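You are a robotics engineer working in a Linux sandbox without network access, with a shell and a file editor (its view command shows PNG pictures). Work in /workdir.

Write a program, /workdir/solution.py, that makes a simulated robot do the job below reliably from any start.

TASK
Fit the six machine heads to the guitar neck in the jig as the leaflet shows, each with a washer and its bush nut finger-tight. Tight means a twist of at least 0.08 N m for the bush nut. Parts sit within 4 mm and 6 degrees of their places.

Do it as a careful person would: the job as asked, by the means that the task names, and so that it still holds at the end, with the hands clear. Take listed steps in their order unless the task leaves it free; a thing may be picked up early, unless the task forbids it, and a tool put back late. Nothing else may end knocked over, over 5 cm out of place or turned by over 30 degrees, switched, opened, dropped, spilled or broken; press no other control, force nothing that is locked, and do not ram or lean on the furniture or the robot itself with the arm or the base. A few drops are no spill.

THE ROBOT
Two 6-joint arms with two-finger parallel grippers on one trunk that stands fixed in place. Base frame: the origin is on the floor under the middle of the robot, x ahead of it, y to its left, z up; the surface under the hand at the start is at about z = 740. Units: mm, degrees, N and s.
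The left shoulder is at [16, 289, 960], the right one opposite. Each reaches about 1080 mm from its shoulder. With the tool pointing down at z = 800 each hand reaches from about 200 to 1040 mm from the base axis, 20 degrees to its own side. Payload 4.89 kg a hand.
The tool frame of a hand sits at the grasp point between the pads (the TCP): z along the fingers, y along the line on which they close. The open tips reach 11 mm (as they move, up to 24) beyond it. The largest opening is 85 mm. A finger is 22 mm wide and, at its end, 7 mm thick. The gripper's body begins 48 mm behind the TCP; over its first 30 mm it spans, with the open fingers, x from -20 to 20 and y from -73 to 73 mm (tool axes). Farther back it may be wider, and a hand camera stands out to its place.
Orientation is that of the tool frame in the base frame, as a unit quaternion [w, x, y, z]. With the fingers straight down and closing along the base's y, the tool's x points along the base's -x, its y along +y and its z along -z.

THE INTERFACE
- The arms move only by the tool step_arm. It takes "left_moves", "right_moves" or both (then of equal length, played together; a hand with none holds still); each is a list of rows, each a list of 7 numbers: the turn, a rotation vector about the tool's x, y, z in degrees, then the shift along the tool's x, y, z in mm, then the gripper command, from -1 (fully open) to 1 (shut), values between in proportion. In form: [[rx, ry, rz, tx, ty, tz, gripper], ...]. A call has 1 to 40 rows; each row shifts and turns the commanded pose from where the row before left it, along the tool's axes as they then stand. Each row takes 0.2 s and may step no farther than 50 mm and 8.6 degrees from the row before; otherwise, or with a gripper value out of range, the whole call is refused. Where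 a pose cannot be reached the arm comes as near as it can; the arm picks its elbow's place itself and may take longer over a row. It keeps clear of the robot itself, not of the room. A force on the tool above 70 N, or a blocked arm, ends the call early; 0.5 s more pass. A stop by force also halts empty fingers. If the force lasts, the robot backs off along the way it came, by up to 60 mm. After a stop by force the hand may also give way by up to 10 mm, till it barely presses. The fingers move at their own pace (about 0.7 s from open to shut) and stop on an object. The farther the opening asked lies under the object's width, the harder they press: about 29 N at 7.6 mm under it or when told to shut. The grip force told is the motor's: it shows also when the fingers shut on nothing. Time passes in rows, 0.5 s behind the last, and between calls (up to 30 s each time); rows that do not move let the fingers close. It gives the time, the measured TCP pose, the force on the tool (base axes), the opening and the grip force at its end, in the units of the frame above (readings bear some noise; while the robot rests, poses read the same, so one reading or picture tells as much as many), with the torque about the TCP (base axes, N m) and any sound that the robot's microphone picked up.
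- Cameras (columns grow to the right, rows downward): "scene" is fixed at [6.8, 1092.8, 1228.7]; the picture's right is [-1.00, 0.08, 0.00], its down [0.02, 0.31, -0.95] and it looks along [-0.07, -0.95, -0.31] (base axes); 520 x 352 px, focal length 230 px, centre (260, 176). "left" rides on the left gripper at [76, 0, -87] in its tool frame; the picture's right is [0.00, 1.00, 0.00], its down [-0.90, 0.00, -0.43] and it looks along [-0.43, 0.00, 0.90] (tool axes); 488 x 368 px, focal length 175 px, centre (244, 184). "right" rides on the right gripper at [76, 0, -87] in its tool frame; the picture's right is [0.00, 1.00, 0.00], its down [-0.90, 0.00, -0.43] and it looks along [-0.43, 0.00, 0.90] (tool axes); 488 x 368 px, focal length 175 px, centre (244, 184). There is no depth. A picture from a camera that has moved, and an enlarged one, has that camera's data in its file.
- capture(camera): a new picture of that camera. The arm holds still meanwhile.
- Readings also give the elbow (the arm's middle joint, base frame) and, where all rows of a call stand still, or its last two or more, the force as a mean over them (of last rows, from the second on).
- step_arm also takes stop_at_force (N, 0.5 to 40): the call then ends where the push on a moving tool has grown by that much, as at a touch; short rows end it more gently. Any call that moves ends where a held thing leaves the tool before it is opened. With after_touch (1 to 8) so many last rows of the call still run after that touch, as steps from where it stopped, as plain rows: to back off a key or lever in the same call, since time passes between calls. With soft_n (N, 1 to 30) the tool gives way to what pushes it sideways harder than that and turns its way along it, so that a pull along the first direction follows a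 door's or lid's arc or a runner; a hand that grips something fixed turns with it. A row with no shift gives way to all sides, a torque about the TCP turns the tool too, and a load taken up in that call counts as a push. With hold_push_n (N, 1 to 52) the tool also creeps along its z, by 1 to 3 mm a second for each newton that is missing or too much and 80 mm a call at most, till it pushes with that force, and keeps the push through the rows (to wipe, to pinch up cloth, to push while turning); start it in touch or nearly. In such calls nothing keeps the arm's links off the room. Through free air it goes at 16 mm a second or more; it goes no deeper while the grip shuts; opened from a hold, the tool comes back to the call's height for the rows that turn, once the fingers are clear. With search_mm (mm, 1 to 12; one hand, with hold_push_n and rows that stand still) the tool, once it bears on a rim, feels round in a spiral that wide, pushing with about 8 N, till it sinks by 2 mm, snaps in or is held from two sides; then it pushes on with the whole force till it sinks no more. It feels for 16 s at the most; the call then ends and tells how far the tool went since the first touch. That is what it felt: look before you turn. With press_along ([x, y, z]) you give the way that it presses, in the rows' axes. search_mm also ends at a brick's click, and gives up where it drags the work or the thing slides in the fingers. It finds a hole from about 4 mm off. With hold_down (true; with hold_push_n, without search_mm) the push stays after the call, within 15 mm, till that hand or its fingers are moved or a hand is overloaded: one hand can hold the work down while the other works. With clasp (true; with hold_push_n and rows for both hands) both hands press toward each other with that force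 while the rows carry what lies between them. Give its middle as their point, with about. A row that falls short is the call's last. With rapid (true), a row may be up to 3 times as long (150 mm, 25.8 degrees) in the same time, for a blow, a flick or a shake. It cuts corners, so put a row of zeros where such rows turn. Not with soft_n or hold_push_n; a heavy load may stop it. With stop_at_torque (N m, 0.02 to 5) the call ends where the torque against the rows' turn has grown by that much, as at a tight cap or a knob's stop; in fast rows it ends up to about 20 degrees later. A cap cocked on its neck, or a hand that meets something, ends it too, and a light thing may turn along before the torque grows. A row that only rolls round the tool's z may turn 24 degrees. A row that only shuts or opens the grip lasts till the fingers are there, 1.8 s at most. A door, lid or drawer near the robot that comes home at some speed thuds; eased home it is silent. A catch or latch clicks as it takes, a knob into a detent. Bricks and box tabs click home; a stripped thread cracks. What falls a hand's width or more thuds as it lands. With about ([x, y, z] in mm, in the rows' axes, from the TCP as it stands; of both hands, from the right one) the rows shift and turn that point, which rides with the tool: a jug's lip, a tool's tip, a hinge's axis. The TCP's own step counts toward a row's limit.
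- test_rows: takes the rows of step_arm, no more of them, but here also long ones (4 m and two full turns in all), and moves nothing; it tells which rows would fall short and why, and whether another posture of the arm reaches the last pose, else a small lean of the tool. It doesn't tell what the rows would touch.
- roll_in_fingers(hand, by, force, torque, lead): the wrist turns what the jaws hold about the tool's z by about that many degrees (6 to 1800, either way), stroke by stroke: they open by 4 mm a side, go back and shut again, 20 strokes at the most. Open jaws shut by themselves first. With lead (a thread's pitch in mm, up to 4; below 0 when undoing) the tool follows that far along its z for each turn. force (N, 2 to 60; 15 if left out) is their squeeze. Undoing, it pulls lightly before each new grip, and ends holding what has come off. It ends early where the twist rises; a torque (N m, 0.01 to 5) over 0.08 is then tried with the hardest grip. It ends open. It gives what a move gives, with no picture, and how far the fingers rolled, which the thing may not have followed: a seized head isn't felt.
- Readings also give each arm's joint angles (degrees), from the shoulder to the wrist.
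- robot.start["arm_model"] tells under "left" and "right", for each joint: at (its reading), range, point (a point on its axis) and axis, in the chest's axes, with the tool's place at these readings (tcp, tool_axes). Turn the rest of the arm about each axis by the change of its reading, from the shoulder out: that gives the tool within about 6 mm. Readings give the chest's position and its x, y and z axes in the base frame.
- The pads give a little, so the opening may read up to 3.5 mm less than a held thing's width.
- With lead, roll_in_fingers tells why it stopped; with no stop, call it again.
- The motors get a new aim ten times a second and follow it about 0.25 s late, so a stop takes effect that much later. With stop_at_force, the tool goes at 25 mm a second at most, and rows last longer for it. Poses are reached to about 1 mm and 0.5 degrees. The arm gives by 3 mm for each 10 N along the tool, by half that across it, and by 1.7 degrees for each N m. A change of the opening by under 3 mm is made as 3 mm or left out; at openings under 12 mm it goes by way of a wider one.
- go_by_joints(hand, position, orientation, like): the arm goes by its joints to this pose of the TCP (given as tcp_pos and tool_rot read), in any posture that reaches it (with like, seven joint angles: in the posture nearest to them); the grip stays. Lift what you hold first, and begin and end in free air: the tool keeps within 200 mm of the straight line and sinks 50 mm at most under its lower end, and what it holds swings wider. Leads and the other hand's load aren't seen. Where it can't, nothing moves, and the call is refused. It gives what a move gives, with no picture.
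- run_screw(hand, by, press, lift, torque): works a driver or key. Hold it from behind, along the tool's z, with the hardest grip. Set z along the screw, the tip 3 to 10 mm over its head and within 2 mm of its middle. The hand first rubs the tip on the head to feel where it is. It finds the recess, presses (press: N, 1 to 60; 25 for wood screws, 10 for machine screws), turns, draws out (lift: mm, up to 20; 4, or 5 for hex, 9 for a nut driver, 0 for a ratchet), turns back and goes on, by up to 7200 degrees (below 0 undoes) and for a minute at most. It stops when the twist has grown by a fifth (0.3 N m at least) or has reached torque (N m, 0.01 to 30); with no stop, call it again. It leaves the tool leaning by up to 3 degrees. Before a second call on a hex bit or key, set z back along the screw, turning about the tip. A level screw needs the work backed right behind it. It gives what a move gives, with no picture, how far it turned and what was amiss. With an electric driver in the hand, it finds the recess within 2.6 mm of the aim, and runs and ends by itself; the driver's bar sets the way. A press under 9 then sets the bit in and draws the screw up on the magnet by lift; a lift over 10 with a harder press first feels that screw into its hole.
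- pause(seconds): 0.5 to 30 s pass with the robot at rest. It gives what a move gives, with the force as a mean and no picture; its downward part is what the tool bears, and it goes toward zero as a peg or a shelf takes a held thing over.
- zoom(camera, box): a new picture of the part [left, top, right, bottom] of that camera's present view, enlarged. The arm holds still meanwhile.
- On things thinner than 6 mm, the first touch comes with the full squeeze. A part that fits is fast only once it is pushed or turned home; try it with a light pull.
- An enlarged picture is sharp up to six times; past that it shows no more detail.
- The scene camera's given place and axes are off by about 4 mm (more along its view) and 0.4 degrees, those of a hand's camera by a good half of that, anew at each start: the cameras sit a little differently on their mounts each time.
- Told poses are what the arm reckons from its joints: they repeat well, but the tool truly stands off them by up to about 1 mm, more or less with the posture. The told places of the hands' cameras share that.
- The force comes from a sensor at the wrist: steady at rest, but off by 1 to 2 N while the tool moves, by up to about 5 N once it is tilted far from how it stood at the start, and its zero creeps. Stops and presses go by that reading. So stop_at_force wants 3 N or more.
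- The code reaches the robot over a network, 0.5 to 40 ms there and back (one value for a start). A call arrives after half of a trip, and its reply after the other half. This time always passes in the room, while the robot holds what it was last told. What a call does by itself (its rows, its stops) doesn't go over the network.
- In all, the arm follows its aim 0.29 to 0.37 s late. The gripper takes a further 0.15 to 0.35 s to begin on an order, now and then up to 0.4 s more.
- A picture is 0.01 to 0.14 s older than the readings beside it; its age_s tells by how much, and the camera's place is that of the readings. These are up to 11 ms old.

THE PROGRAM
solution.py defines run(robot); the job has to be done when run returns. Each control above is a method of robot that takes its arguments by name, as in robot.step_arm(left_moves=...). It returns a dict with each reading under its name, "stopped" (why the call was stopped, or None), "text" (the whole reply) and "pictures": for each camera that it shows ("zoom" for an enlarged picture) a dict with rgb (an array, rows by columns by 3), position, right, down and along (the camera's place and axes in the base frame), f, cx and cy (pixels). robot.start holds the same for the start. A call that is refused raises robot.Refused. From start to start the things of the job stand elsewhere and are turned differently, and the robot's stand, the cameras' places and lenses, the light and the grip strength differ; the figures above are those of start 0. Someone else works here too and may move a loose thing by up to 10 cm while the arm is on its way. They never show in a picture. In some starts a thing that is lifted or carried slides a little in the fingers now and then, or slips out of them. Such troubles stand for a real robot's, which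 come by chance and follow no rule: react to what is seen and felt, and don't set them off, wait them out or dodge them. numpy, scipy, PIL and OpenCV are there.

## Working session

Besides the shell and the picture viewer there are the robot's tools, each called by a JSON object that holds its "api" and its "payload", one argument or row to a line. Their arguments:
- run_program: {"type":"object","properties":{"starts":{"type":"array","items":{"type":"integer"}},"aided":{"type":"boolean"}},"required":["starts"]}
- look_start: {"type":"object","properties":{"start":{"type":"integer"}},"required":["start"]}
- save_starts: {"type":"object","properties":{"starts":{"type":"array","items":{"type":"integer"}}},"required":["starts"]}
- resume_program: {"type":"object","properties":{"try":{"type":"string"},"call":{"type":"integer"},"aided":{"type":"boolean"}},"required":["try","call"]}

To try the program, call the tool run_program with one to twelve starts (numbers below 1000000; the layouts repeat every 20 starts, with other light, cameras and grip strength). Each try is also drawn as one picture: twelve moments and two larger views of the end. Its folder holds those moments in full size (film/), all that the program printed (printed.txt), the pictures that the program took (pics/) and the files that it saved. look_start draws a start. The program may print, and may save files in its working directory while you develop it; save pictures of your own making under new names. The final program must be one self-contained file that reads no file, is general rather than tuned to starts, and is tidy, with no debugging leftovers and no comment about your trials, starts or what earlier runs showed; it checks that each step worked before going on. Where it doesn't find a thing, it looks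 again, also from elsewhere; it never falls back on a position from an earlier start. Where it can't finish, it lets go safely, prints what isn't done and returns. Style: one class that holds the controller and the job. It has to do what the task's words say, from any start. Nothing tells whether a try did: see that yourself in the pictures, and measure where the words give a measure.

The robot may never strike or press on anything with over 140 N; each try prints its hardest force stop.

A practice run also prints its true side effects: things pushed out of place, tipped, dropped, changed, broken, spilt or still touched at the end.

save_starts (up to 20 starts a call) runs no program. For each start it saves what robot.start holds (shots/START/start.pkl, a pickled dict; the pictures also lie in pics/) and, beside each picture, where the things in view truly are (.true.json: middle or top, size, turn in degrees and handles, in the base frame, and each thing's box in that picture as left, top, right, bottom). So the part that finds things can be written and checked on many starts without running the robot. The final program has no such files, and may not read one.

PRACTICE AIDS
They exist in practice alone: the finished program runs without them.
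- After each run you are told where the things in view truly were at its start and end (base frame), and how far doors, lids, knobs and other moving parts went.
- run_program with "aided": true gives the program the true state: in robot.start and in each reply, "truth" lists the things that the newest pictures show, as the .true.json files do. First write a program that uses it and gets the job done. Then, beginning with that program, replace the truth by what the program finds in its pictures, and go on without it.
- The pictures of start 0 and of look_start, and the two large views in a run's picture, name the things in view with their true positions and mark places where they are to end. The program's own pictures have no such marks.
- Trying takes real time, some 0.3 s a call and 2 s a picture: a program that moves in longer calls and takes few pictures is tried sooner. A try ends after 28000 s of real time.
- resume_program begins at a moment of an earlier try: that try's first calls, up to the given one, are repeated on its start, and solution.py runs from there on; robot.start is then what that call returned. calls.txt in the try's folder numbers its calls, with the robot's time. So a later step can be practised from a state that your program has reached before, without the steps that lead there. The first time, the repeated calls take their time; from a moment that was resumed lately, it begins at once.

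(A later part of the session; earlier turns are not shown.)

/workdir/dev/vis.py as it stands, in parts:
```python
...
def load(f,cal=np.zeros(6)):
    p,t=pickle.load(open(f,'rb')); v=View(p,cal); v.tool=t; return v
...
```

```bash
cd /workdir && cat src/c_rings.py src/e_strays.py src/f_ground.py; cat dev/hook.py; cat dev/truth.py
```

```text
def best_place(view, outline, guess, half, step, yaws=(0.0,)):
    """The level pose near guess at which an outline best follows the picture's edges, and how well."""
    field = edge_field(view.rgb, max(1.0, 0.6 * step * view.f / np.linalg.norm(guess[:3] - view.place)))
    field = np.dstack([field.real, field.imag]).astype(np.float32)

    def search(place, yaw, half, step):
        points = outline[:, [0, 1, 5]] @ turn(yaw).T
        along = np.column_stack([-outline[:, 3], outline[:, 2], np.zeros(len(outline))]) @ turn(yaw).T
        run = project(view, place + points + 0.1 * along) - project(view, place + points)
        angle = 2 * np.arctan2(run[:, 0], run[:, 1])
        wanted = -np.column_stack([np.cos(angle), np.sin(angle)])
        steps = [np.arange(-int(h / step + 0.01), int(h / step + 0.01) + 1) * step for h in half]
        places = place + np.stack(np.meshgrid(*steps), -1).reshape(-1, 3)
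        score = (np.nan_to_num(sample(view, field, places[:, None] + points)) * wanted).sum(-1).mean(-1)
        return np.r_[places[score.argmax()], yaw, 0, 0], score.max()

    rough = [search(guess[:3], yaw, half, step)[0] for yaw in yaws]
    return max((search(pose[:3], pose[3], np.minimum(half, step), step / 4) for pose in rough), key=lambda fit: fit[1])


POST = np.vstack([circle(2.0, count=32), circle(3.0, (-1.0, -1.0), 32)])


def post_top(view, guess, reach):
    """The middle of a post's top near guess, and how round it looks."""
    top, met = best_place(view, POST, guess, (reach, reach, 0), 0.2)
    return top[:3], met


def hexagon(half, heights):
    """Flats face along y."""
    side = rectangle((half, half * np.tan(np.pi / 6)), heights)[:8]
    return np.vstack([np.column_stack([side[:, :2] @ spin, side[:, 2:4] @ spin, side[:, 4:]])
                      for spin in (turn(angle)[:2, :2] for angle in range(30, 360, 60))])


# The small parts, from the middle of their top faces. bite is how far the fingertips go below those.
WASHER = SimpleNamespace(name="washer", radii=(4.35, 7.5), width=15.0, height=1.2, bite=4.2, squeeze=12.0, yaws=[0],
                         outline=np.vstack([circle(7.5, (-0.6, 0)), circle(4.35, (-0.6, 0), hollow=True)]))
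NUT = SimpleNamespace(name="bush nut", radii=(3.1, 5.8), width=11.0, height=9.5, bite=4.2, squeeze=3.0,
                      yaws=range(-30, 30, 3), outline=np.vstack([hexagon(5.5, (0, 0)), circle(3.1, count=24, hollow=True)]))
PEG_HEIGHT = 17.3           # the top of a washer or nut on its peg, above the bench
FACE = 24.8                 # the seated headstock's face, above the jig
SEATED = 30.4               # a tight nut's top, above the jig
THREAD = 4.5                # its way down from the start of the thread
PITCH = 0.75
TWIST = 0.15                # N m, well over the 0.08 that counts as tight


def rings_in(view, kind, middle, half, count):
    """The places, level with middle, that look most like a bright washer or nut, each with its score."""
    def pattern(x, y):
        radius = np.hypot(x, y)
        return np.where(radius < 10.5, (radius > kind.radii[0]) & (radius < kind.radii[1]), np.nan)

    flat, cells = plan(view, np.log(view.rgb[..., 0] + 20), middle, half, 0.6)
    return [(score, pose[:3]) for score, pose in best_matches(flat, cells, pattern, (11, 11), [0], count, 12)]


# Washers and nuts that have fallen, and may lie or lean anyhow.

def from_above(view, middle, half, step):
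    """The view as a camera at the same place would see it that looked straight down."""
    rgb, cells = plan(view, view.rgb, middle, half, step)
    return SimpleNamespace(rgb=rgb, place=view.place, axes=np.array([[0.0, 1, 0], [1, 0, 0], [0, 0, -1]]),
                           f=(view.place[2] - middle[2]) / step, centre=(view.place - cells[0, 0])[[1, 0]] / step)


def washer_likeness(rgb, step):
    """For each cell, how well two concentric ellipses of a washer's size follow the edges round it."""
    field = edge_field(rgb)
    size, best = int(10 / step), 0
    around = np.exp(2j * np.pi * np.arange(40) / 40)
    shapes = [(scale, 1.0, 0) for scale in (0.93, 1.0, 1.07, 1.14)]
    shapes += [(1.0, ratio, way) for ratio in (0.86, 0.72, 0.58, 0.44, 0.3) for way in range(0, 180, 15)]
    for scale, ratio, way in shapes:
        spin = np.exp(1j * np.radians(way))
        out = (ratio * around.real + 1j * around.imag) * spin
        kernel = np.zeros((2 * size + 1, 2 * size + 1), complex)
        for radius in WASHER.radii:
            at = (around.real + 1j * ratio * around.imag) * spin * radius * scale / step + size * (1 + 1j)
            np.add.at(kernel, (at.real.round().astype(int), at.imag.round().astype(int)), (out / abs(out)) ** 2 / 80)
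        score = sum(cv2.filter2D(part(field).astype(np.float32), -1, part(kernel)) for part in (np.real, np.imag))
        best = np.maximum(best, score - 0.15 * (1 - ratio))
    return best


def brass(rgb):
    red, green, blue = np.moveaxis(rgb + 8, -1, 0)
    return np.log(green / blue) - 2 * np.maximum(np.log(red / green), 0.05)


def nut_likeness(rgb, step):
    """For each cell, how much of a nut-sized patch round it is brass."""
    mask = np.clip(np.nan_to_num(brass(rgb)) / 0.15, 0, 1).astype(np.float32)
    return 1.5 * cv2.GaussianBlur(mask, (0, 0), 3.5 / step)


def sightings(views, likeness, middle, half, depth, step):
    """Points round middle on which the views agree, each with its score; the likeliest first."""
    views = [from_above(view, middle, half, step) for view in views]
    maps = [likeness(view.rgb, step).astype(np.float32) for view in views]
    found = []
    for view, image in zip(views, maps):
        peaks = np.argwhere((image == ndimage.maximum_filter(image, int(8 / step))) & (image > 0.4))
        for ray in rays(view, peaks[:, ::-1]):
            line = view.place + np.outer((middle[2] + np.arange(-depth, depth, 0.25) - view.place[2]) / ray[2], ray)
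            scores = np.nan_to_num([sample(*pair, line) for pair in zip(views, maps)]).mean(0)
            found.append((scores.max(), line[scores.argmax()]))
    found.sort(key=lambda pair: -pair[0])
    return [pair for i, pair in enumerate(found) if all(np.linalg.norm((pair[1] - other)[:2]) > 6 for _, other in found[:i])]


# A nut's three ways of resting, from the ground under its head; on its side, the sleeve points along -x.
RESTS = {
    "upright": (NUT.outline + [0, 0, 0, 0, NUT.height, NUT.height], NUT.yaws),
    "upside down": (np.vstack([hexagon(5.5, (4.4, 4.4)), circle(4.0, (9.5, 9.5), 24), circle(3.1, (9.5, 9.5), 24)]), NUT.yaws),
    "on its side": (np.vstack([rectangle((2.2, 3.2), (11, 11)), rectangle((2.2, 6.35), (5.5, 5.5))[16:],
                               rectangle((2.55, 4.0), (5.5, 5.5), (-4.75, 0))[16:],
                               rectangle((2.55, 4.0), (8.5, 8.5), (-4.75, 0))[8:16]]), range(0, 360, 6))}
LIKENESS = {WASHER.name: washer_likeness, NUT.name: nut_likeness}


# The ground that a fallen part may lie on. Levels are heights above the bench.
FRONT = -193.0              # the bench's front edge, from the jig
JIG_EDGE = 64.5
RACK_HALF = (30.0, 125.0)   # the peg board
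RACK_HEIGHT = 8.0
PEGS = np.array([[x, y, 0.0] for x in (-17.0, 17.0) for y in range(-105, 106, 42)])
EDGE = np.array([[0.0, y, 1, 0, 0, 0] for y in np.r_[-16:-8:0.5, 8.5:16.5:0.5]])


def within(pose, points):
    """The x and y of points in a part's frame."""
    return np.moveaxis((points[..., :2] - pose[:2]) @ turn(pose[3])[:2, :2], -1, 0)


def rack_in(view, middle):
    """The peg board's pose, on its top, and how well it matches."""
    def pattern(x, y):
        edge = np.maximum(np.abs(x) - RACK_HALF[0], np.abs(y) - RACK_HALF[1])
        return np.where(edge < 8, edge < 0, np.nan)

    blue = blueness(cv2.GaussianBlur(view.rgb, (0, 0), 0.6))
    flat, cells = plan(view, np.clip(blue, 0, 0.2), middle, (150, 280), 2.0)
    score, rack = best_matches(flat, cells, pattern, (100, 140), range(-30, 31, 3))[0]
    return fit(view, blue, rectangle(RACK_HALF, (0, 0), count=24), rack, (6, 4, 2), FLAT)[0], score


def ground_map(jig, rack, rings):
    """The top of whatever stands on the bench, in cells of a millimetre; rings are washers and nuts in place."""
    cells = np.moveaxis(np.mgrid[-230:150, -350:320], 0, -1) + jig[:2].round()
    (x, y), (across, along) = within(jig, cells), within(rack, cells)
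    neck = np.abs(x) < np.interp(y, (-350, -78, -58, 63, 75), (25, 22, 39, 39, 0))
    floor = np.select([neck & (y < -85), neck, (np.abs(x) < JIG_EDGE) & (y < 88),
                       (np.abs(across) < RACK_HALF[0]) & (np.abs(along) < RACK_HALF[1]), x > FRONT],
                      [JIG_HEIGHT + FACE + BOARD, JIG_HEIGHT + FACE, JIG_HEIGHT, RACK_HEIGHT, 0.0], -BENCH)
    beside_key = np.abs(wrap(y + KEY[1] * np.sign(x), 43))
    raised = ~neck & (np.abs(y) < 64) & (np.abs(x) < 63) & (beside_key < np.where(np.abs(x) > 48, 9, 3))
    discs = [(at, 3.2) for at in placed(jig, GRID)] + [(at, 7.2) for at in rings]
    for at, radius in discs + [(placed(rack, at), 5.5 if at[0] < 0 else 2.5) for at in PEGS]:
        raised |= np.linalg.norm(cells - at[:2], axis=-1) < radius
    return SimpleNamespace(cells=cells, floor=floor, height=floor + 12 * raised, jig=jig, rack=rack)


def lookup(ground, layer, points):
    index = np.clip(np.round(points[..., :2] - ground.cells[0, 0]).astype(int), 0, np.array(layer.shape) - 1)
    return layer[index[..., 0], index[..., 1]]


def level_under(ground, part):
    """The level that a part rests on."""
    near = lookup(ground, ground.floor, part[:2] + circle(3.0)[:, :2])
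    return max(near[near < part[2] - ground.jig[2] + JIG_HEIGHT + 2.5], default=near.min())


def under_fingers(ground, places, yaw, opening=0.0, margin=0.8):
    """The highest ground under the fingertips at these places, as they shut from opening to a part's size."""
    half = np.linspace(min(5.0, opening / 2), opening / 2 + 7 + margin, 6)
    points = np.stack(np.meshgrid(np.linspace(-11 - margin, 11 + margin, 11), np.r_[-half, half]), -1).reshape(-1, 2)
    return lookup(ground, ground.height, places[..., None, :2] + points @ turn(yaw)[:2, :2].T).max(-1)


def way(yaw):
    return turn(yaw)[:, 0]


def holds(level, yaw):
    """The shut fingers' offsets and yaws for sliding a washer toward yaw, the best first.

    They draw it from above; but on the peg board, which would come along, they push it from behind.
    """
    ahead, aside = way(yaw), way(yaw + 90)
    if level == RACK_HEIGHT:
        return [(-20.3 * ahead, yaw), (-16.5 * ahead, yaw + 90)]
    return [(offset, yaw + swing) for offset in (0 * ahead, 6 * ahead, -6 * ahead, 5 * aside, -5 * aside) for swing in (0, 90)]


def brinks(ground, level):
    """Places on a level, 4 mm short of a straight edge with room for the fingers, and the yaw toward that edge."""
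    on = ground.height == level
    places = ground.cells[on & (ndimage.distance_transform_edt(ground.height >= level) < 6)]
    found = []
    for yaw in (ground.rack if level == RACK_HEIGHT else ground.jig)[3] + np.arange(0, 360, 90):
        ahead, aside = turn(yaw)[:2, :2].T
        good = under_fingers(ground, places + 17 * ahead, yaw, 20.0) < level - 4.5
        good &= under_fingers(ground, places + holds(level, yaw)[0][0][:2], yaw) == level
        for side in (-12, 0, 12):
            good &= lookup(ground, on, places + 3 * ahead + side * aside)
        found += [(*place, yaw) for place in places[good]]
    return np.array(found)


def next_slide(ground, level, start):
    """A straight slide that takes a washer toward an edge: its shift, and the fingers' offset and yaw."""
    on = ground.height == level
    room = ndimage.distance_transform_edt(ground.height <= level) - 0.5
    inside = ndimage.distance_transform_edt(ground.height >= level)
    toll = np.where(on & (inside > 2), 2 + np.maximum(0, 12 - room) ** 2 / 3, 1e4)[::2, ::2]
    togo = np.full(toll.shape, 1e4)
    togo[tuple(((brinks(ground, level)[:, :2] - ground.cells[0, 0]) // 2).astype(int).T)] = 0
    for _ in range(400):
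        beside = np.minimum(cv2.erode(togo, np.uint8([[0, 1, 0], [1, 1, 1], [0, 1, 0]])) + toll,
                            cv2.erode(togo, np.ones((3, 3), np.uint8)) + 1.4 * toll)
        togo = np.minimum(togo, beside)
    togo = np.kron(togo, np.ones((2, 2)))
    lengths = np.arange(0, 70 if level == 0 else 45)
    options = []
    for yaw in (ground.rack if level == RACK_HEIGHT else ground.jig)[3] + np.arange(0, 360, 15):
        path = np.r_[start[:2], 0] + np.outer(lengths, way(yaw))
        free = lookup(ground, room, path) > min(7.5, lookup(ground, room, start) - 0.5)
        free &= lookup(ground, inside, path) > min(3.0, lookup(ground, inside, start) - 0.5)
        for rank, (offset, finger_yaw) in enumerate(holds(level, yaw)):
            good = np.logical_and.accumulate(free & (under_fingers(ground, path + offset, finger_yaw) <= level))
            costs = np.where(good & (lengths >= 3), lookup(ground, togo, path) + 0.2 * lengths + rank, np.inf)
            options.append((costs.min(), lengths[costs.argmin()] * way(yaw), offset, finger_yaw))
    best = min(options, key=lambda option: option[0])
    return best[1:] if best[0] < 1e4 else None


def free_grasp(ground, level, part):
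    """A place and yaw at which the open fingers go down to level round a part, or None."""
    for margin in (3.0, 1.8, 0.6):
        for offset in (0, 3, -3, 6, -6):
            yaws = [yaw for yaw in range(0, 180, 10)
                    if under_fingers(ground, part + offset * way(yaw), yaw, 18.0, margin) <= level + 1]
            if yaws:
                yaw = min(yaws, key=lambda yaw: sum(abs(wrap(yaw - other, 180)) for other in yaws))
                return part + offset * way(yaw), yaw
    return None


import pickle, time, sys
np.set_printoptions(precision=2, suppress=True, linewidth=200)
_J = [None]
def NOTE(*a):
    j = _J[0]
    line = ['[%s #%s]' % ((j.reply['time'], j.calls) if j else ('', '')), *[round(float(x), 2) if isinstance(x, (float, np.floating)) else x for x in a]]
    with open('log.txt', 'a') as f: print(*line, file=f)
    if str(a[0]).isupper() and a[0] not in ('STATE', 'TEXT', 'STOP'): print(*line)

class Spy:
    def __init__(s, r, job): s._r = r; s._j = job
    def __getattr__(s, n):
        a = getattr(s._r, n)
        if n in ('start', 'Refused'): return a
        def f(**k):
            out = a(**k); s._j.calls += 1
            if out.get('stopped') and 'as much as was asked' not in out['stopped']: NOTE('STOP', n, out['stopped'])
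            extra = [l for l in out['text'].split('\n') if not l.startswith(('time', 'left_', 'right_', 'chest', 'right joints', 'left joints', 'stopped'))]
            if extra and n not in ('zoom', 'capture'): NOTE('TEXT', n, ' | '.join(extra))
            return out
        return f

class Dev(MachineHeadFitter):
    def __init__(s, robot, state=None):
        s.calls = 0
        if 'right' not in robot.start.get('pictures', {}) or 'left' not in robot.start['pictures']:
            robot.start['pictures'] = {h: dict(f=175.1, rgb=np.zeros((368, 488, 3))) for h in ('left', 'right')}
        super().__init__(Spy(robot, s)); _J[0] = s
        if state: s.__dict__.update(pickle.load(open(state, 'rb')))
    def view_of(s, picture):
        v = super().view_of(picture)
        who = sys._getframe(2).f_code.co_name
        if who == 'look_down': who = sys._getframe(3).f_code.co_name
        d = dict(vars(v)); d['rgb'] = cv2.imencode('.png', picture['rgb'])[1]; d['balance'] = s.arm.balance; d['tool'] = s.tool(); d['jig'] = s.jig
        pickle.dump(d, open('v%03d_%s.pkl' % (s.calls, who), 'wb'))
        return v
    def save(s, name):
        s.step([STILL])
        NOTE('STATE', name)
        pickle.dump({k: v for k, v in s.__dict__.items() if k not in ('robot', 'reply')}, open('state_%s.pkl' % name, 'wb'))

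def TRUTH(j, at, tag=''):
    out = j.robot.capture(camera=j.arm.name)
    t = out.get('truth') or []
    if isinstance(t, dict): t = t.get('things', [])
    for x in t:
        c = np.array(x.get('centre', x.get('middle', [0, 0, 0])), float)
        if np.linalg.norm(c[:2] - at[:2]) < 17 and 'neck' not in x['name']:
            NOTE('   TRUTH', tag, x['name'], c - j.jig[:3], x.get('yaw'), x.get('size'))
```

```bash
cd /workdir && ls runs | tr '\n' ' ' && ls dev && cat dev/wlib.py | head -80 && for r in 022 023 024 025 026 027 028 029 030 031; do for d in runs/${r}_*; do echo "== $d"; head -c 900 $d/printed.txt; done; done 2>/dev/null | head -150
```

```text
002_start0 003_start0 004_start0 005_start0 006_start0 007_start0 007_start9 008_start0 008_start9 009_start0 010_start0 011_start0 011_start3 011_start9 012_start0 012_start15 013_start0 014_start0 015_start0 016_start0 017_start0 018_start0 019_start0 020_start1 020_start2 020_start4 020_start5 020_start6 020_start7 021_start10 021_start11 021_start12 021_start13 021_start14 021_start8 022_start0 023_start0 024_start0 025_start0 026_start0 027_start0 028_start0 029_start0 030_start0 031_start0 032_start11 033_start14 034_start12 035_start8 036_start14 d1.py
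d2.py
d3.py
drop.py
e1.py
e2.py
e3.py
e4.py
full.py
hook.py
lib.py
m1.py
m2.py
m3.py
m4.py
m5.py
m6.py
m7.py
m7a.py
m8.py
m9.py
off.py
sheet.py
truth.py
vis.py
w1.py
w2.py
w3.py
w4.py
w5.py
wlib.py
def truth_of(j, name, near=None):
    out = j.robot.capture(camera=j.arm.name)
    t = out.get('truth') or []
    if isinstance(t, dict): t = t.get('things', [])
    c = [np.array(x.get('centre', x.get('middle')), float) for x in t if name in x['name']]
    if near is not None: return min(c, key=lambda p: np.linalg.norm(p[:2] - near[:2])) if c else np.full(3, np.nan)
    return c

def goto(j, tip, axes, pace=20, rest=1, **o):
    t, a = j.tool()
    rv = Rotation.from_matrix(axes @ a.T).as_rotvec()
    n = int(np.ceil(max(np.linalg.norm(tip - t) / pace, np.degrees(np.linalg.norm(rv)) / 6, 1e-3)))
    return j.step(j.rows_through([(t + (tip - t) * i / n, Rotation.from_rotvec(rv * i / n).as_matrix() @ a) for i in range(1, n + 1)]) + [STILL] * rest, **o)

def see_flat(j, guess, reach=5):
    j.arm.opening = 24.0
    goto(j, np.r_[guess[:2], guess[2] + 14], DOWN)
    view = j.look(guess, 60)
    pose, met = best_place(view, WASHER.outline, guess, (reach, reach, 0), 0.4)
    return pose[:3], met

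def lay_washer(j):
    j.arm = j.left
    j.find_jig(); j.calibrate()
    point = j.pick_ring(WASHER, [])
    spot = placed(j.jig, (-130, 190, -12))
    j.travel(spot + [0, 0, 6], 0)
    j.press(8, 3)
    j.grip(24.0); j.shift([0, 0, 10])
    return spot + [0, 0, 1.2]

def safe(f, *a, **k):
    try: return f(*a, **k)
    except Mishap as m: NOTE('OOPS', str(m)[:70])
== runs/022_start0
[42.4 #25] BENCH 0.0
[55.9 #40] TRY 0 15.0 0.98 down 0.31 2.4 shut 0.52 3.3 15.2 0.5 up 14.7 0.0 [ 0.69  0.36 -0.2 ]
[66.4 #51] TRY 0 14.6 0.98 down 0.0 0.1 shut 0.2 -0.1 14.7 0.1 up 14.7 0.1 [-0.51 -0.74 -0.2 ]
[79.4 #65] TRY 0 14.2 0.98 down 0.11 0.2 shut 0.31 0.9 14.1 0.2 up 14.1 0.1 [ 0.39 -0.34 -0.2 ]
[90.5 #76] TRY 0 13.8 0.98 down -0.3 -0.2 shut 0.4 1.7 14.1 0.0 up 14.1 0.0 [ 0.29 -0.14 -0.2 ]
[102.8 #89] TRY 0 13.4 0.98 down 0.0 0.0 shut 0.6 1.7 13.2 0.4 up 13.2 0.0 [ 0.29 -0.54 -0.2 ]
[114.9 #102] TRY 0 13.0 0.98 down -0.1 0.8 shut 0.4 2.0 13.2 0.2 up 13.2 0.0 [ 0.29 -0.24 -0.2 ]
[128.2 #116] TRY 0 12.0 0.98 down 0.01 2.8 shut 0.81 4.7 12.3 0.3 up 12.1 0.0 [ 0.39 -0.24 -0.2 ]
[140.3 #129] TRY 4 15.0 0.98 down 0.0 4.4 shut 0.0 6.0 15.6 0.8 up 15.2 0.1 [ 0.39 -0.44 -0.2 ]
[152.5 #142] TRY 4 14.6 0.98 down 0.21 5.7 shut 0.2 6.1 14.3 1.2 up 14.1 0.1 [ 0.09  0.36 -0.2 ]
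[165.4 #156] == runs/023_start0
[31.3 #18] SIDE overlap 11.63 z 0.1 True [ 0.4 -0.3  0.8] 14.3
[35.6 #22] SIDE overlap 5.93 z 0.0 True [-0.3  0.3  0.9] 14.3
[40.1 #26] SIDE overlap 3.53 z -0.1 True [ 0.   0.4 -0.2] 14.3
[45.1 #30] SIDE overlap 2.63 z 0.1 True [-0.3  0.2  0.3] 14.3
[50.1 #34] SIDE overlap 2.63 z -0.1 True [-0.2  0.4  0.2] 14.3
[55.1 #38] SIDE overlap 0.73 z -0.0 True [-0.4 -0.2 -0.2] 14.3
[61.5 #42] SIDE overlap -0.17 z -7.0 False [ 0.  -0.2  0.3] 14.3
[68.0 #46] SIDE overlap -0.37 z -5.8 False [-0.2  0.5  0.7] 14.3
[78.0 #52] OUTER overlap 5.56 z 0.1 True [ 0.2 -0.1  0.1] 14.3
[82.6 #56] OUTER overlap 4.97 z -0.0 True [ 0.2 -0.2  0.1] 14.3
[87.1 #60] OUTER overlap 2.87 z -0.0 True [-0.4  0.   0.6] 14.3
[91.9 #64] OUTER overlap 1.87 z -0.2 True [-0.4 -0.3  0.3] 14.3
[96.9 #68] OUTER overlap 1.77 z -0.1 True [0.3 0.4 0. ] 14.3
[103.3 #72] OUTER overlap -0.53 z -5.7 False [0.3 0.1 0.6] 14.3
[110.2 #76] OU== runs/024_start0
[53.0 #34] LEFT stopped in row 6 (left hand): the held thing left the tool; the commanded pose is now the measured one
[53.0 #35] TRY 0 0 25 0.98 down [ 0.72  0.17 -0.4 ] 23.6 shut 0.1 24.0 9.2 0.5 up 12.1 0.3 [ 0.32 -1.33 -0.4 ]
Traceback (most recent call last):
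  File "solution.py", line 1138, in run
    j.grip(opening); j.step([STILL] * 3)
    ~~~~~~^^^^^^^^^
  File "solution.py", line 486, in grip
    self.step([STILL])
    ~~~~~~~~~^^^^^^^^^
  File "solution.py", line 417, in step
    raise Mishap(stopped)
<run_path>.Mishap: stopped in row 1 (left hand): the force on the tool passed its limit at 70 N (the readings are from after the stop); the commanded pose is now the== runs/025_start0
[54.5 #36] TRY 0 0 25 0.98 down [-0.73 -0.45 -0.4 ] 23.7 shut -0.0 26.4 12.8 6.0 up 13.6 0.0 [ 0.37 -0.25 -0.4 ]
[68.2 #49] TRY 0 9.5 6 0.98 down [-0.43 -0.19 -0.5 ] 5.9 shut 0.76 8.5 9.7 1.4 up 12.3 0.1 [-0.03 -0.85 -0.4 ]
[82.4 #61] LEFT stopped in row 5 (left hand): the held thing left the tool; the commanded pose is now the measured one
[82.4 #62] TRY 0 9.5 18 0.98 down [-0.73 -0.06 -0.6 ] 18.0 shut 0.28 18.6 12.8 1.0 up 12.3 0.0 [-0.23 -0.15 -0.4 ]
Traceback (most recent call last):
  File "solution.py", line 1138, in run
    j.grip(opening); j.step([STILL] * 3)
    ~~~~~~^^^^^^^^^
  File "solution.py", line 486, in grip
    self.step([STILL])
    ~~~~~~~~~^^^^^^^^^
[52.6 #34] TRY 45 1 3 0.98 down [-0.52  0.46  0.07] -0.1 shut -0.23 0.4 13.2 0.2 up 13.2 0.0 [-2.03  0.26 -0.4 ]
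[69.8 #48] TRY 45 0 3 0.98 down [ 0.28 -0.09 -0.33] 0.7 shut -0.23 0.3 13.2 0.1 up 13.2 0.1 [-0.83  0.16 -0.4 ]
[85.5 #60] TRY 60 2 3 0.98 down [-2.1   0.03  0.  ] -0.3 shut 0.34 0.7 13.2 0.0 up 13.2 0.1 [-0.43 -0.04 -0.4 ]
[102.1 #72] TRY 60 1 3 0.98 down [-0.6 -0.   0.9] -0.4 shut 0.9 -0.3 13.2 0.0 up 13.2 0.1 [ 0.57 -0.24 -0.4 ]
[118.7 #84] TRY 70 2.5 3 0.98 down [-2.32 -0.22  2.83] -3.2 shut 2.83 -5.0 13.2 0.0 up 13.2 0.0 [ 0.37 -0.14 -0.4 ]
[135.8 #96] TRY 70 3.5 3 0.98 down [-3.68 -0.49  1.9 ] -1.7 shut 1.9 -2.5 13.2 0.1 up 13.2 0.1 [ 0.17 -0.34 -0.4 ]
[155.6 #111] TRY 75 4 3 0.98 down [-1.28  1.04  9.29] -28.2 shut 9.65 -29.6 13.2 0.0 up 13.2 0.1 [ 0.07 -0.34 -0.4 ]
== runs/027_start0
[37.6 #23] BOARD 7.7
[46.9 #27] SEE 21.87 0.99 0.0 [-149.39  -31.34   -2.8 ] -3.0
[53.9 #31] DRAG [-18.34   0.96   0.  ] [-17.45   1.3   -0.2 ] z -0.1 [0.3 0.4 3.2] [2.1 0.3 3.1]
[57.5 #34] SEE 9.44 0.06 0.1 [-164.53  -25.58   -2.8 ] -4.0
[63.0 #38] DRAG [-5.92  0.41  0.  ] [-5.1  0.1  0.2] z 0.8 [-0.2  0.4  3.3] [2.2 0.  2.6]
[66.7 #41] SEE 5.9 0.08 0.08 [-166.06  -25.67   -2.8 ] -7.0
[72.1 #45] DRAG [-2.39  0.29  0.  ] [-1.55  0.2   0.  ] z -0.2 [-0.2  0.8  3. ] [1.6 0.3 3. ]
[75.7 #48] SEE 1.98 0.08 0.12 [-169.24  -23.08   -2.8 ] -8.0
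[80.9 #52] DRAG [ 1.51 -0.21  0.  ] [ 0.05  0.05 -0.1 ] z 6.4 [0.2 0.6 4. ] [-1.8  0.8  4.5]
[92.0 #63] PINCH 1.98 [-10.41   3.63  -0.64] 24.4 18.8 up 21.1 19.4 [ 11.7  -21.65  -0.4 ]
[99.6 #70] SEE 2.84 0.19 0.03 [-168.19  -19.72   -2.8 ] -9.5
Traceback (most recent call last):
[38.1 #23] BOARD 7.7
[43.2 #27] SEE 29.0 0.99 0.05 [-138.99  -32.1    -2.8 ] 0.0
[51.0 #33] PUSH [-25.   0.   0.] [-0.07  0.24  0.82] z 0.8 1.22 [-0.2  0.6  0.1] [0.6 0.1 0.4]
[54.5 #36] SEE 7.67 0.1 0.95 [-161.29  -24.2    -2.8 ] 0.0
== runs/029_start0
[37.5 #23] BOARD 7.7
[42.4 #27] SEE 28.9 0.99 0.02 [-139.09  -32.74   -2.8 ] 0.0
[54.1 #37] PUSH [-24.9   0.    0. ] [-0.54 -0.41  0.62] z [0.5 0.7 0.9 0.7 0.4 0.4 0.6] [1.5 0.4 3.5]
[57.5 #40] SEE 8.15 0.1 0.96 [-161.19  -24.74   -2.8 ] 0.0
== runs/030_start0
[53.5 #36] TRY side 2 down [-20.17   0.53  -0.1 ] [ 0.1 -0.3  0. ] end [-4.07 -0.17 -0.8 ] [-0.2 -0.6  1.1] moved [14.23 -0.07  0.  ] 0.98
[63.7 #46] TRY side 5 down [21.5  -0.05 -0.8 ] [-1.5  0.4  8.7] end [ 6.05  0.35 -0.8 ] [0.4 0.6 3.6] moved [-12.8  -0.3   0. ] 0.98
[72.9 #56] TRY outer 2 down [ -0.1 -17.9   1.5] [-0.1 -0.1 -0.1] end [-0.65 -1.5   0.5 ] [-0.5 -0.7  0.4] moved [-0.2  7.9  0. ] 0.98
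[82.3 #66] TRY outer 5 down [ 0.7 18.  -0.5] [-1.5  0.3  6.3] end [ 0.7   2.35 -0.6 ] [-0.4  1.9  3. ] moved [  0. -12.   0.] 0.98
[91.9 #76] TRY pad 2 down [-0.1  10.25  0.6 ] [ 0.2  0.3 -0.2] end [ 0.5  25.85 -0.9 ] [-1.1 -0.5  3. ] moved [0.3 6.1 0. ] 0.98
[101.3 #86] TRY pad 5 down [-0.4  -9.95 -2.  ] [-0.8 -0.4  3.4] end [ -0.3 -25.2  -2.1] [0.  1.6 2.9] moved [ -0.8 -12.    0. ] 0.98
[111.3 #96] TRY top 2 down [-0.2 -0.1  0.9] [0.1 0.1 0.2] end [15.95  0.2   0.4 ] [-1.6 -0.2  2.3] mo== runs/031_start0
[37.6 #23] BOARD 7.8
[42.9 #27] SEE 27.5 0.99 0.02 [-140.49  -32.9    -2.8 ] 0.0
[47.1 #29] FLOOR 7.3 [-0.2  0.3  1. ]
[57.0 #38] PUSH [-23.5   0.    0. ] [-0.11 -0.22  0.11] z [1.  0.2 0.  0.1 0.1 0.  0.2] [ 0.6 -0.1  0.3]
[60.5 #41] SEE 5.55 0.99 0.94 [-164.39  -32.2    -2.8 ] 0.0
[64.9 #44] FLOOR 7.2 [0.4 0.1 0.8]
[69.6 #49] PUSH [-1.55  0.    0.  ] [-0.32  0.28 -0.2 ] z [1.2 0.2 0.2] [ 0.8  0.8 -0.1]
[73.0 #52] SEE 3.5 0.99 0.95 [-166.44  -32.3    -2.8 ] 0.0
[83.2 #59] PINCH 3.5 [-14.67  -0.14  -4.95] 12.1 0.0 up 12.1 0.1 [ 1.33  1.38 -0.4 ]
[88.1 #64] SEE 4.9 0.99 0.94 [-165.04  -31.2    -2.8 ] 0.0
[92.7 #67] FLOOR 7.2 [ 0.3 -0.6  0.9]
[97.4 #72] PUSH [-1.9  0.   0. ] [-0.   -0.08  0.01] z [1.2 0.1 0.1] [0.3 0.5 1.4]
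[100.8 #75] SEE 3.27 0.99 0.95 [-166.74  -31.2    -2.8 ] 0.0
[111.8 #83] PINCH 3.27 [-14.41   0.07  -5.44] 12.1 0.1 up 12.1 0.0 [ 0.63 -0.72 -0.4 ]
[116.7 #88] SEE 3.47
```

```bash
cd /workdir && cat runs/036_*/log.txt | cut -c1-170 | head -120
```

```text
[217.4 #124] posts [array([-0.3,  0.3]), array([-0.35, -0.2 ]), array([-0.4, -0.2]), array([-0.25, -0.3 ]), array([-0.15, -0.15]), array([-0.1,  0.2])] [0.77 0.96 0.93 0.
[220.0 #126] rack [-117.49   -2.63   -4.     -3.9    -0.     -0.  ] 0.68
[220.0 #126] survey washer 6
[233.3 #134] DROP washer [ 3.25 23.54 52.11]
[233.3 #134] MISHAP place_washer the held thing left the tool [24.76 43.55 52.7 ] 21.6
[237.6 #138] inspect 0 [ 1.88 -1.65] 0.24
[240.2 #140] rack [-117.64   -2.65   -4.     -3.88   -0.     -0.  ] 0.7
[247.3 #146] sighted [(np.float32(0.99), array([-8. ,  0.2, 26. ])), (np.float32(0.44), array([52.8, 76.7,  2.2])), (np.float32(0.41), array([ 44.3, -11. ,  -1. ])), (np.
[256.7 #152] close 0.98 [-8.16  0.34 26.75]
[256.7 #152] STRAY washer [-8.16  0.34 26.75] 36.8
[259.3 #154] flat [-7.96  0.44 26.  ] [0.2 0.1 0. ] 0.96
[261.0 #156] flat [-7.96  0.34 26.  ] [0.2 0.  0. ] 0.96
[261.0 #156] slide [-26.94  26.8    0.  ] [-0.  0.  0.] 135.15
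[274.3 #164] flat [-24.31  21.06  26.  ] [ 7.9 -3.4  0. ] 0.98
[274.3 #164] slide [-10.63   2.82   0.  ] [-0.  0.  0.] 165.15
[287.6 #175] flat [-31.58  22.6   26.  ] [ 2.3 -1.   0. ] 0.98
[287.6 #175] slide [-2.9   0.77  0.  ] [-0.  0.  0.] 165.15
[298.0 #183] flat [-32.89  23.39  26.  ] [1.3 0.1 0. ] 0.97
[298.0 #183] edge 5.93 0.9 -2.0 181.15
[298.0 #183] slide [-4.93 -0.01  0.  ] [-0. -0.  0.] 180.15
[308.6 #192] flat [-36.62  22.68  26.  ] [ 0.7 -0.7  0. ] 0.98
[308.6 #192] edge 1.99 0.93 0.73 181.65
[308.6 #192] slide [-0.99 -0.    0.  ] [-0. -0.  0.] 180.15
[319.9 #202] flat [-36.92  22.78  26.  ] [0.6 0.1 0. ] 0.97
[319.9 #202] edge 1.62 0.95 1.02 181.65
[319.9 #202] slide [-0.62 -0.    0.  ] [-0. -0.  0.] 180.15
[329.8 #210] flat [-36.88  22.58  26.  ] [ 0.6 -0.2  0. ] 0.98
[329.8 #210] edge 1.74 0.92 0.99 181.15
[329.8 #210] slide [-0.74 -0.    0.  ] [-0. -0.  0.] 180.15
[339.6 #218] flat [-37.54  22.88  26.  ] [0.  0.3 0. ] 0.97
[339.6 #218] edge 1.15 0.93 1.65 181.65
[346.4 #223] pinch 12.0 [-11.82   0.    -4.5 ] [-0.2 -0.1  0.8]
[346.4 #223] MISHAP place_washer the washer was not gripped [-49.38  22.15  21.6 ] 12.0
[351.3 #227] inspect 0 [-2.18  0.3 ] 0.23
[353.9 #229] rack [-117.56   -2.58   -4.     -3.87   -0.     -0.  ] 0.7
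[360.6 #235] sighted [(np.float32(0.97), array([-34.6,  22.8,  25.8])), (np.float32(0.51), array([-34. ,  10.7,  -5.8])), (np.float32(0.49), array([-43.5, -36.9,   6.5]))
[370.1 #241] close 0.93 [-34.49  22.74  26.  ]
[370.1 #241] STRAY washer [-34.49  22.74  26.  ] 36.8
[372.6 #243] flat [-34.59  22.84  26.  ] [-0.1  0.1  0. ] 0.97
[374.2 #245] flat [-34.79  22.74  26.  ] [-0.3  0.   0. ] 0.95
[374.2 #245] edge 3.65 0.91 -0.1 181.65
[374.2 #245] slide [-2.65 -0.01  0.  ] [-0. -0.  0.] 180.15
[384.4 #253] flat [-36.08  23.13  26.  ] [1.1 0.4 0. ] 0.97
[384.4 #253] edge 1.34 0.93 0.19 181.15
[392.0 #259] pinch 12.0 [-12.66  -0.    -5.09] [-7.1  2.3  1.8]
[392.0 #259] MISHAP place_washer the washer was not gripped [-48.61  24.86  20.51] 12.0
[397.2 #263] inspect 0 [-2.4  0.3] 0.2
[399.8 #265] rack [-117.74   -2.44   -4.     -3.88   -0.     -0.  ] 0.7
[406.5 #271] sighted [(np.float32(0.97), array([-33.3,  25.3,  26.5])), (np.float32(0.49), array([-42.6,   6.3,   7.2])), (np.float32(0.49), array([-53.3,  76.3,   2.2]))
[415.3 #277] close 0.99 [-33.16  25.39  26.5 ]
[415.3 #277] STRAY washer [-33.16  25.39  26.5 ] 36.8
[418.0 #279] flat [-33.26  25.49  26.  ] [-0.1  0.1  0. ] 0.97
[419.7 #281] flat [-33.26  25.39  26.  ] [-0.1  0.   0. ] 0.97
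[419.7 #281] edge 4.73 0.93 -1.63 181.65
[419.7 #281] slide [-3.73 -0.01  0.  ] [-0. -0.  0.] 180.15
[430.0 #290] flat [-36.32  25.68  26.  ] [0.3 0.3 0. ] 0.93
[430.0 #290] edge 2.0 0.92 0.43 181.65
[430.0 #290] slide [-1. -0.  0.] [-0. -0.  0.] 180.15
[439.7 #298] flat [-36.52  25.38  26.  ] [ 0.7 -0.3  0. ] 0.97
[439.7 #298] edge 0.75 0.94 0.63 181.65
[446.3 #303] pinch 12.4 [-12.38  -0.    -4.01] [-6.4  1.6  1.8]
[446.3 #303] MISHAP place_washer the washer was not gripped [-48.76  26.02  21.52] 12.4
[451.4 #307] inspect 0 [-2.18  1.58] 0.24
[454.0 #309] rack [-117.87   -2.57   -4.     -3.91   -0.     -0.  ] 0.69
[460.8 #315] sighted [(np.float32(0.97), array([-34.7,  26.2,  26.2])), (np.float32(0.51), array([-34.9,  38.9,  -7. ])), (np.float32(0.47), array([-43. , -36.7,   8. ]))
[470.5 #321] close 0.98 [-34.52  26.31  26.25]
[470.5 #321] STRAY washer [-34.52  26.31  26.25] 36.8
[473.0 #323] flat [-34.52  26.31  26.  ] [0. 0. 0.] 0.96
[474.6 #325] flat [-34.52  26.41  26.  ] [0.  0.1 0. ] 0.97
[474.6 #325] edge 2.49 0.92 -0.37 181.65
[474.6 #325] slide [-1.49 -0.    0.  ] [-0. -0.  0.] 180.15
[484.8 #333] flat [-34.77  26.31  26.  ] [ 1.1 -0.1  0. ] 0.97
[484.8 #333] edge 2.85 0.92 -0.12 182.15
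[484.8 #333] slide [-1.85 -0.    0.  ] [-0. -0.  0.] 180.15
[494.5 #341] flat [-35.83  26.4   26.  ] [0.6 0.1 0. ] 0.94
[494.5 #341] edge 2.11 0.92 -0.06 181.65
[494.5 #341] slide [-1.11 -0.    0.  ] [-0. -0.  0.] 180.15
[504.3 #349] flat [-35.93  26.5   26.  ] [0.9 0.1 0. ] 0.98
[504.3 #349] edge 1.79 0.9 0.04 182.15
[504.3 #349] slide [-0.79 -0.    0.  ] [-0. -0.  0.] 180.15
[515.7 #359] flat [-36.24  26.4   26.  ] [ 0.4 -0.1  0. ] 0.97
[515.7 #359] edge 0.65 0.94 0.35 181.65
[524.7 #366] pinch 10.3 [-12.4  -0.   -4.6] [-9.8  1.   2.4]
[524.7 #366] MISHAP place_washer the washer was not gripped [-48.46  26.43  20.92] 10.3
[530.3 #370] inspect 0 [-2.02 -1.2 ] 0.22
[532.9 #372] rack [-117.59   -2.43   -4.     -3.9    -0.     -0.  ] 0.7
[539.7 #378] sighted [(np.float32(0.97), array([-26.4,  28.5,  26. ])), (np.float32(0.47), array([-21.5,  12.9, -15.8])), (np.float32(0.47), array([-53.4,  76.6,   2.2]))
[549.5 #384] close 0.88 [-26.28  28.66  26.  ]
[549.5 #384] STRAY washer [-26.28  28.66  26.  ] 36.8
[552.2 #386] flat [-26.58  28.26  26.  ] [-0.3 -0.4  0. ] 0.97
[553.9 #388] flat [-26.58  28.26  26.  ] [-0.3 -0.4  0. ] 0.97
[553.9 #388] slide [-8.   -0.02  0.  ] [-0. -0.  0.] 180.15
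[566.3 #398] flat [-33.28  28.54  26.  ] [0.5 0.3 0. ] 0.97
[566.3 #398] edge 5.01 0.94 -1.61 181.65
[566.3 #398] slide [-4.01 -0.01  0.  ] [-0. -0.  0.] 180.15
[576.5 #407] flat [-34.99  28.63  26.  ] [1.9 0.1 0. ] 0.97
[576.5 #407] edge 3.9 0.9 0.1 182.15
[576.5 #407] slide [-2.9  -0.01  0.  ] [-0. -0.  0.] 180.15
[586.3 #415] flat [-37.    28.82  26.  ] [0.6 0.2 0. ] 0.95
[586.3 #415] edge 1.39 0.94 1.11 181.65
[593.0 #420] pinch 12.0 [-12.25   0.    -5.01] [-0.1  0.2  0.5]
[593.0 #420] MISHAP place_washer the washer was not gripped [-49.19  28.01  20.9 ] 12.0
[597.8 #424] inspect 0 [-1.5  -1.88] 0.21
[600.3 #426] rack [-117.69   -2.48   -4.     -3.88   -0.     -0.  ] 0.7
[607.1 #432] sighted [(np.float32(0.97), array([-34.2,  28. ,  26.2])), (np.float32(0.5), array([-53.6,  76.7,   2.2])), (np.float32(0.47), array([-42.3,   6. ,   8. ])),
[615.8 #438] close 0.99 [-34.36  28.18  26.25]
[615.8 #438] STRAY washer [-34.36  28.18  26.25] 36.8
[618.6 #440] flat [-34.26  28.08  26.  ] [ 0.1 -0.1  0. ] 0.95
[620.2 #442] flat [-34.36  28.08  26.  ] [ 0.  -0.1  0. ] 0.97
[620.2 #442] edge 3.4 0.89 -0.53 181.65
[620.2 #442] slide [-2.4  -0.01  0.  ] [-0. -0.  0.] 180.15
[630.5 #450] flat [-35.92  28.07  26.  ] [0.6 0.  0. ] 0.98
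[630.5 #450] edge 1.34 0.93 0.03 181.65
[639.5 #457] pinch 11.5 [-12.36   0.    -4.89] [-10.1  -0.5   1.9]
[639.5 #457] MISHAP place_washer the washer was not gripped [-48.12  27.75  20.72] 11.5
[645.2 #461] inspect 0 [-2.25 -0.83] 0.24
[647.7 #463] rack [-117.62   -2.63   -4.     -3.9    -0.     -0.  ] 0.7
[654.4 #469] sighted [(np.float32(0.97), array([-31.7,  28.6,  27. ])), (np.float32(0.48), array([-53.1,  76.1,   2. ])), (np.float32(0.48), array([-39. , -50.6,   3.8]))
[663.7 #475] close 0.98 [-31.57  28.72  26.5 ]
[663.7 #475] STRAY washer [-31.57  28.72  26.5 ] 36.8
```

View /workdir/start0/pics/000_scene.png

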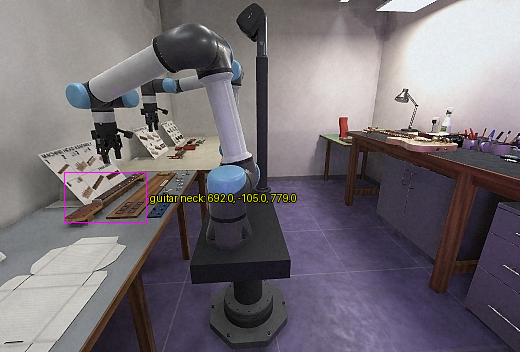

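```bash
cd /workdir && cat runs/031_start0/printed.txt | head -40; cat dev/w5.py | head -70; python3 -c "
import json
t=json.load(open([__import__('glob').glob('shots/0/pics/*scene*.true.json')][0][0]))
t=t.get('things',t) if isinstance(t,dict) else t
for x in t:
    if not any(k in x['name'] for k in ('washer','nut','machine')): print(x)
"
```

```text
[37.6 #23] BOARD 7.8
[42.9 #27] SEE 27.5 0.99 0.02 [-140.49  -32.9    -2.8 ] 0.0
[47.1 #29] FLOOR 7.3 [-0.2  0.3  1. ]
[57.0 #38] PUSH [-23.5   0.    0. ] [-0.11 -0.22  0.11] z [1.  0.2 0.  0.1 0.1 0.  0.2] [ 0.6 -0.1  0.3]
[60.5 #41] SEE 5.55 0.99 0.94 [-164.39  -32.2    -2.8 ] 0.0
[64.9 #44] FLOOR 7.2 [0.4 0.1 0.8]
[69.6 #49] PUSH [-1.55  0.    0.  ] [-0.32  0.28 -0.2 ] z [1.2 0.2 0.2] [ 0.8  0.8 -0.1]
[73.0 #52] SEE 3.5 0.99 0.95 [-166.44  -32.3    -2.8 ] 0.0
[83.2 #59] PINCH 3.5 [-14.67  -0.14  -4.95] 12.1 0.0 up 12.1 0.1 [ 1.33  1.38 -0.4 ]
[88.1 #64] SEE 4.9 0.99 0.94 [-165.04  -31.2    -2.8 ] 0.0
[92.7 #67] FLOOR 7.2 [ 0.3 -0.6  0.9]
[97.4 #72] PUSH [-1.9  0.   0. ] [-0.   -0.08  0.01] z [1.2 0.1 0.1] [0.3 0.5 1.4]
[100.8 #75] SEE 3.27 0.99 0.95 [-166.74  -31.2    -2.8 ] 0.0
[111.8 #83] PINCH 3.27 [-14.41   0.07  -5.44] 12.1 0.1 up 12.1 0.0 [ 0.63 -0.72 -0.4 ]
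[116.7 #88] SEE 3.47 0.99 0.96 [-166.24  -31.5    -2.8 ] 0.0
[120.7 #90] FLOOR 7.2 [ 0.5 -0.1  1.1]
[124.8 #94] PUSH [-1.47  0.    0.  ] [ 0.11 -0.12 -0.1 ] z [ 1.2  0.1 -0.   0.2] [0.8 0.2 0.6]
[128.2 #97] SEE 2.37 0.99 0.93 [-167.42  -31.5    -2.8 ] 0.0
[138.9 #104] PINCH 2.37 [-13.53   0.18  -4.22] 12.1 0.1 up 12.1 0.0 [ 5.31 -1.42 -0.4 ]
[143.8 #109] SEE 7.72 0.99 0.95 [-161.92  -33.1    -2.8 ] 0.0
[147.5 #111] FLOOR 7.3 [0.3 0.7 0.7]
[153.4 #117] PUSH [-6.52  0.    0.  ] [-0.27 -0.32 -0.3 ] z [ 1.1 -0.1 -0.1  0. ] [0.5 0.1 0.2]
[156.8 #120] SEE 1.45 0.99 0.92 [-168.34  -33.3    -2.8 ] 0.0
[166.3 #126] PINCH 1.45 [-12.67  -0.16  -4.8 ] 13.6 18.1 up 13.6 17.8 [ 0.23 -0.62  8.6 ]
def truth_of(j, name, near=None):
    out = j.robot.capture(camera=j.arm.name)
    t = out.get('truth') or []
    if isinstance(t, dict): t = t.get('things', [])
    c = [np.array(x.get('centre', x.get('middle')), float) for x in t if name in x['name']]
    if near is not None: return min(c, key=lambda p: np.linalg.norm(p[:2] - near[:2])) if c else np.full(3, np.nan)
    return c

def goto(j, tip, axes, pace=20, rest=1, **o):
    t, a = j.tool()
    rv = Rotation.from_matrix(axes @ a.T).as_rotvec()
    n = int(np.ceil(max(np.linalg.norm(tip - t) / pace, np.degrees(np.linalg.norm(rv)) / 6, 1e-3)))
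    return j.step(j.rows_through([(t + (tip - t) * i / n, Rotation.from_rotvec(rv * i / n).as_matrix() @ a) for i in range(1, n + 1)]) + [STILL] * rest, **o)

def see_flat(j, guess, reach=5):
    j.arm.opening = 24.0
    goto(j, np.r_[guess[:2], guess[2] + 14], DOWN)
    view = j.look(guess, 60)
    pose, met = best_place(view, WASHER.outline, guess, (reach, reach, 0), 0.4)
    return pose[:3], met

def lay_washer(j):
    j.arm = j.left
    j.find_jig(); j.calibrate()
    point = j.pick_ring(WASHER, [])
    spot = placed(j.jig, (-130, 190, -12))
    j.travel(spot + [0, 0, 6], 0)
    j.press(8, 3)
    j.grip(24.0); j.shift([0, 0, 10])
    return spot + [0, 0, 1.2]

def safe(f, *a, **k):
    try: return f(*a, **k)
    except Mishap as m: NOTE('OOPS', str(m)[:70])

def run(robot):
    j = Dev(robot)
    w = lay_washer(j)
    j.save('flat')
    # name, opening, tilt about y, start offset, way, force
    X, Y = np.array([1., 0, 0]), np.array([0, 1., 0])
    tests = [('side', 0, 0, -21 * X, X, 2), ('side', 0, 0, 21 * X, -X, 5), ('outer', 0, 0, -18 * Y, Y, 2), ('outer', 0, 0, 18 * Y, -Y, 5),
             ('pad', 40, 0, 10 * Y, Y, 2), ('pad', 40, 0, -10 * Y, -Y, 5),
             ('top', 0, 0, 0 * X, X, 2), ('top', 0, 0, 0 * X, -X, 5), ('top', 0, 0, 0 * X, Y, 10), ('top', 0, 0, 0 * X, -Y, 20),
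             ('tilt', 0, 20, -10 * X, X, 2), ('tilt', 0, 20, 10 * X, -X, 2), ('toptilt', 0, 20, 5.5 * X, X, 3)]
    for name, opening, tilt, off, way, force in tests:
        w, met = see_flat(j, w, 8)
        if met < 0.6:
            t = truth_of(j, 'washer', w); NOTE('LOST', met, t); w, met = see_flat(j, np.r_[t[:2], w[2]])
        j.arm.opening = float(opening)
        axes = turn(0, tilt) @ DOWN
        low = np.array([-11.0 if tilt else 0, 0, 0])
        spot = np.r_[w[:2], j.bench + 2] + off
        goto(j, spot + [0, 0, 6] - axes @ low, axes, rest=3)
        goto(j, spot - axes @ low, axes, pace=6)
        f0 = j.reading('ft_force')
        along = list(j.tool()[1].T @ [0, 0, -1])
        j.step([STILL] * 4, hold_push_n=force, press_along=along)
        p1, f1 = j.in_base(low) - np.r_[w[:2], j.bench], j.reading('ft_force') - f0
        d = list(j.tool()[1].T @ way * 2)
        j.step([[0, 0, 0, *d]] * 8, hold_push_n=force, press_along=along)
        p2, f2 = j.in_base(low) - np.r_[w[:2], j.bench], j.reading('ft_force') - f0
        j.shift([0, 0, 12])
        t = truth_of(j, 'washer', w)
        w2, met = see_flat(j, np.r_[t[:2], w[2]], 3)
        NOTE('TRY', name, force, 'down', p1, f1, 'end', p2, f2, 'moved', w2 - w, met)
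        w = w2
{'name': 'guitar neck', 'centre': [692.0, -105.0, 779.0], 'size': [625.0, 80.0, 27.0], 'yaw': -92.0, 'tilt': 0, 'foot_top_z': [766.0, 793.0], 'box': [64, 172, 146, 222]}
```

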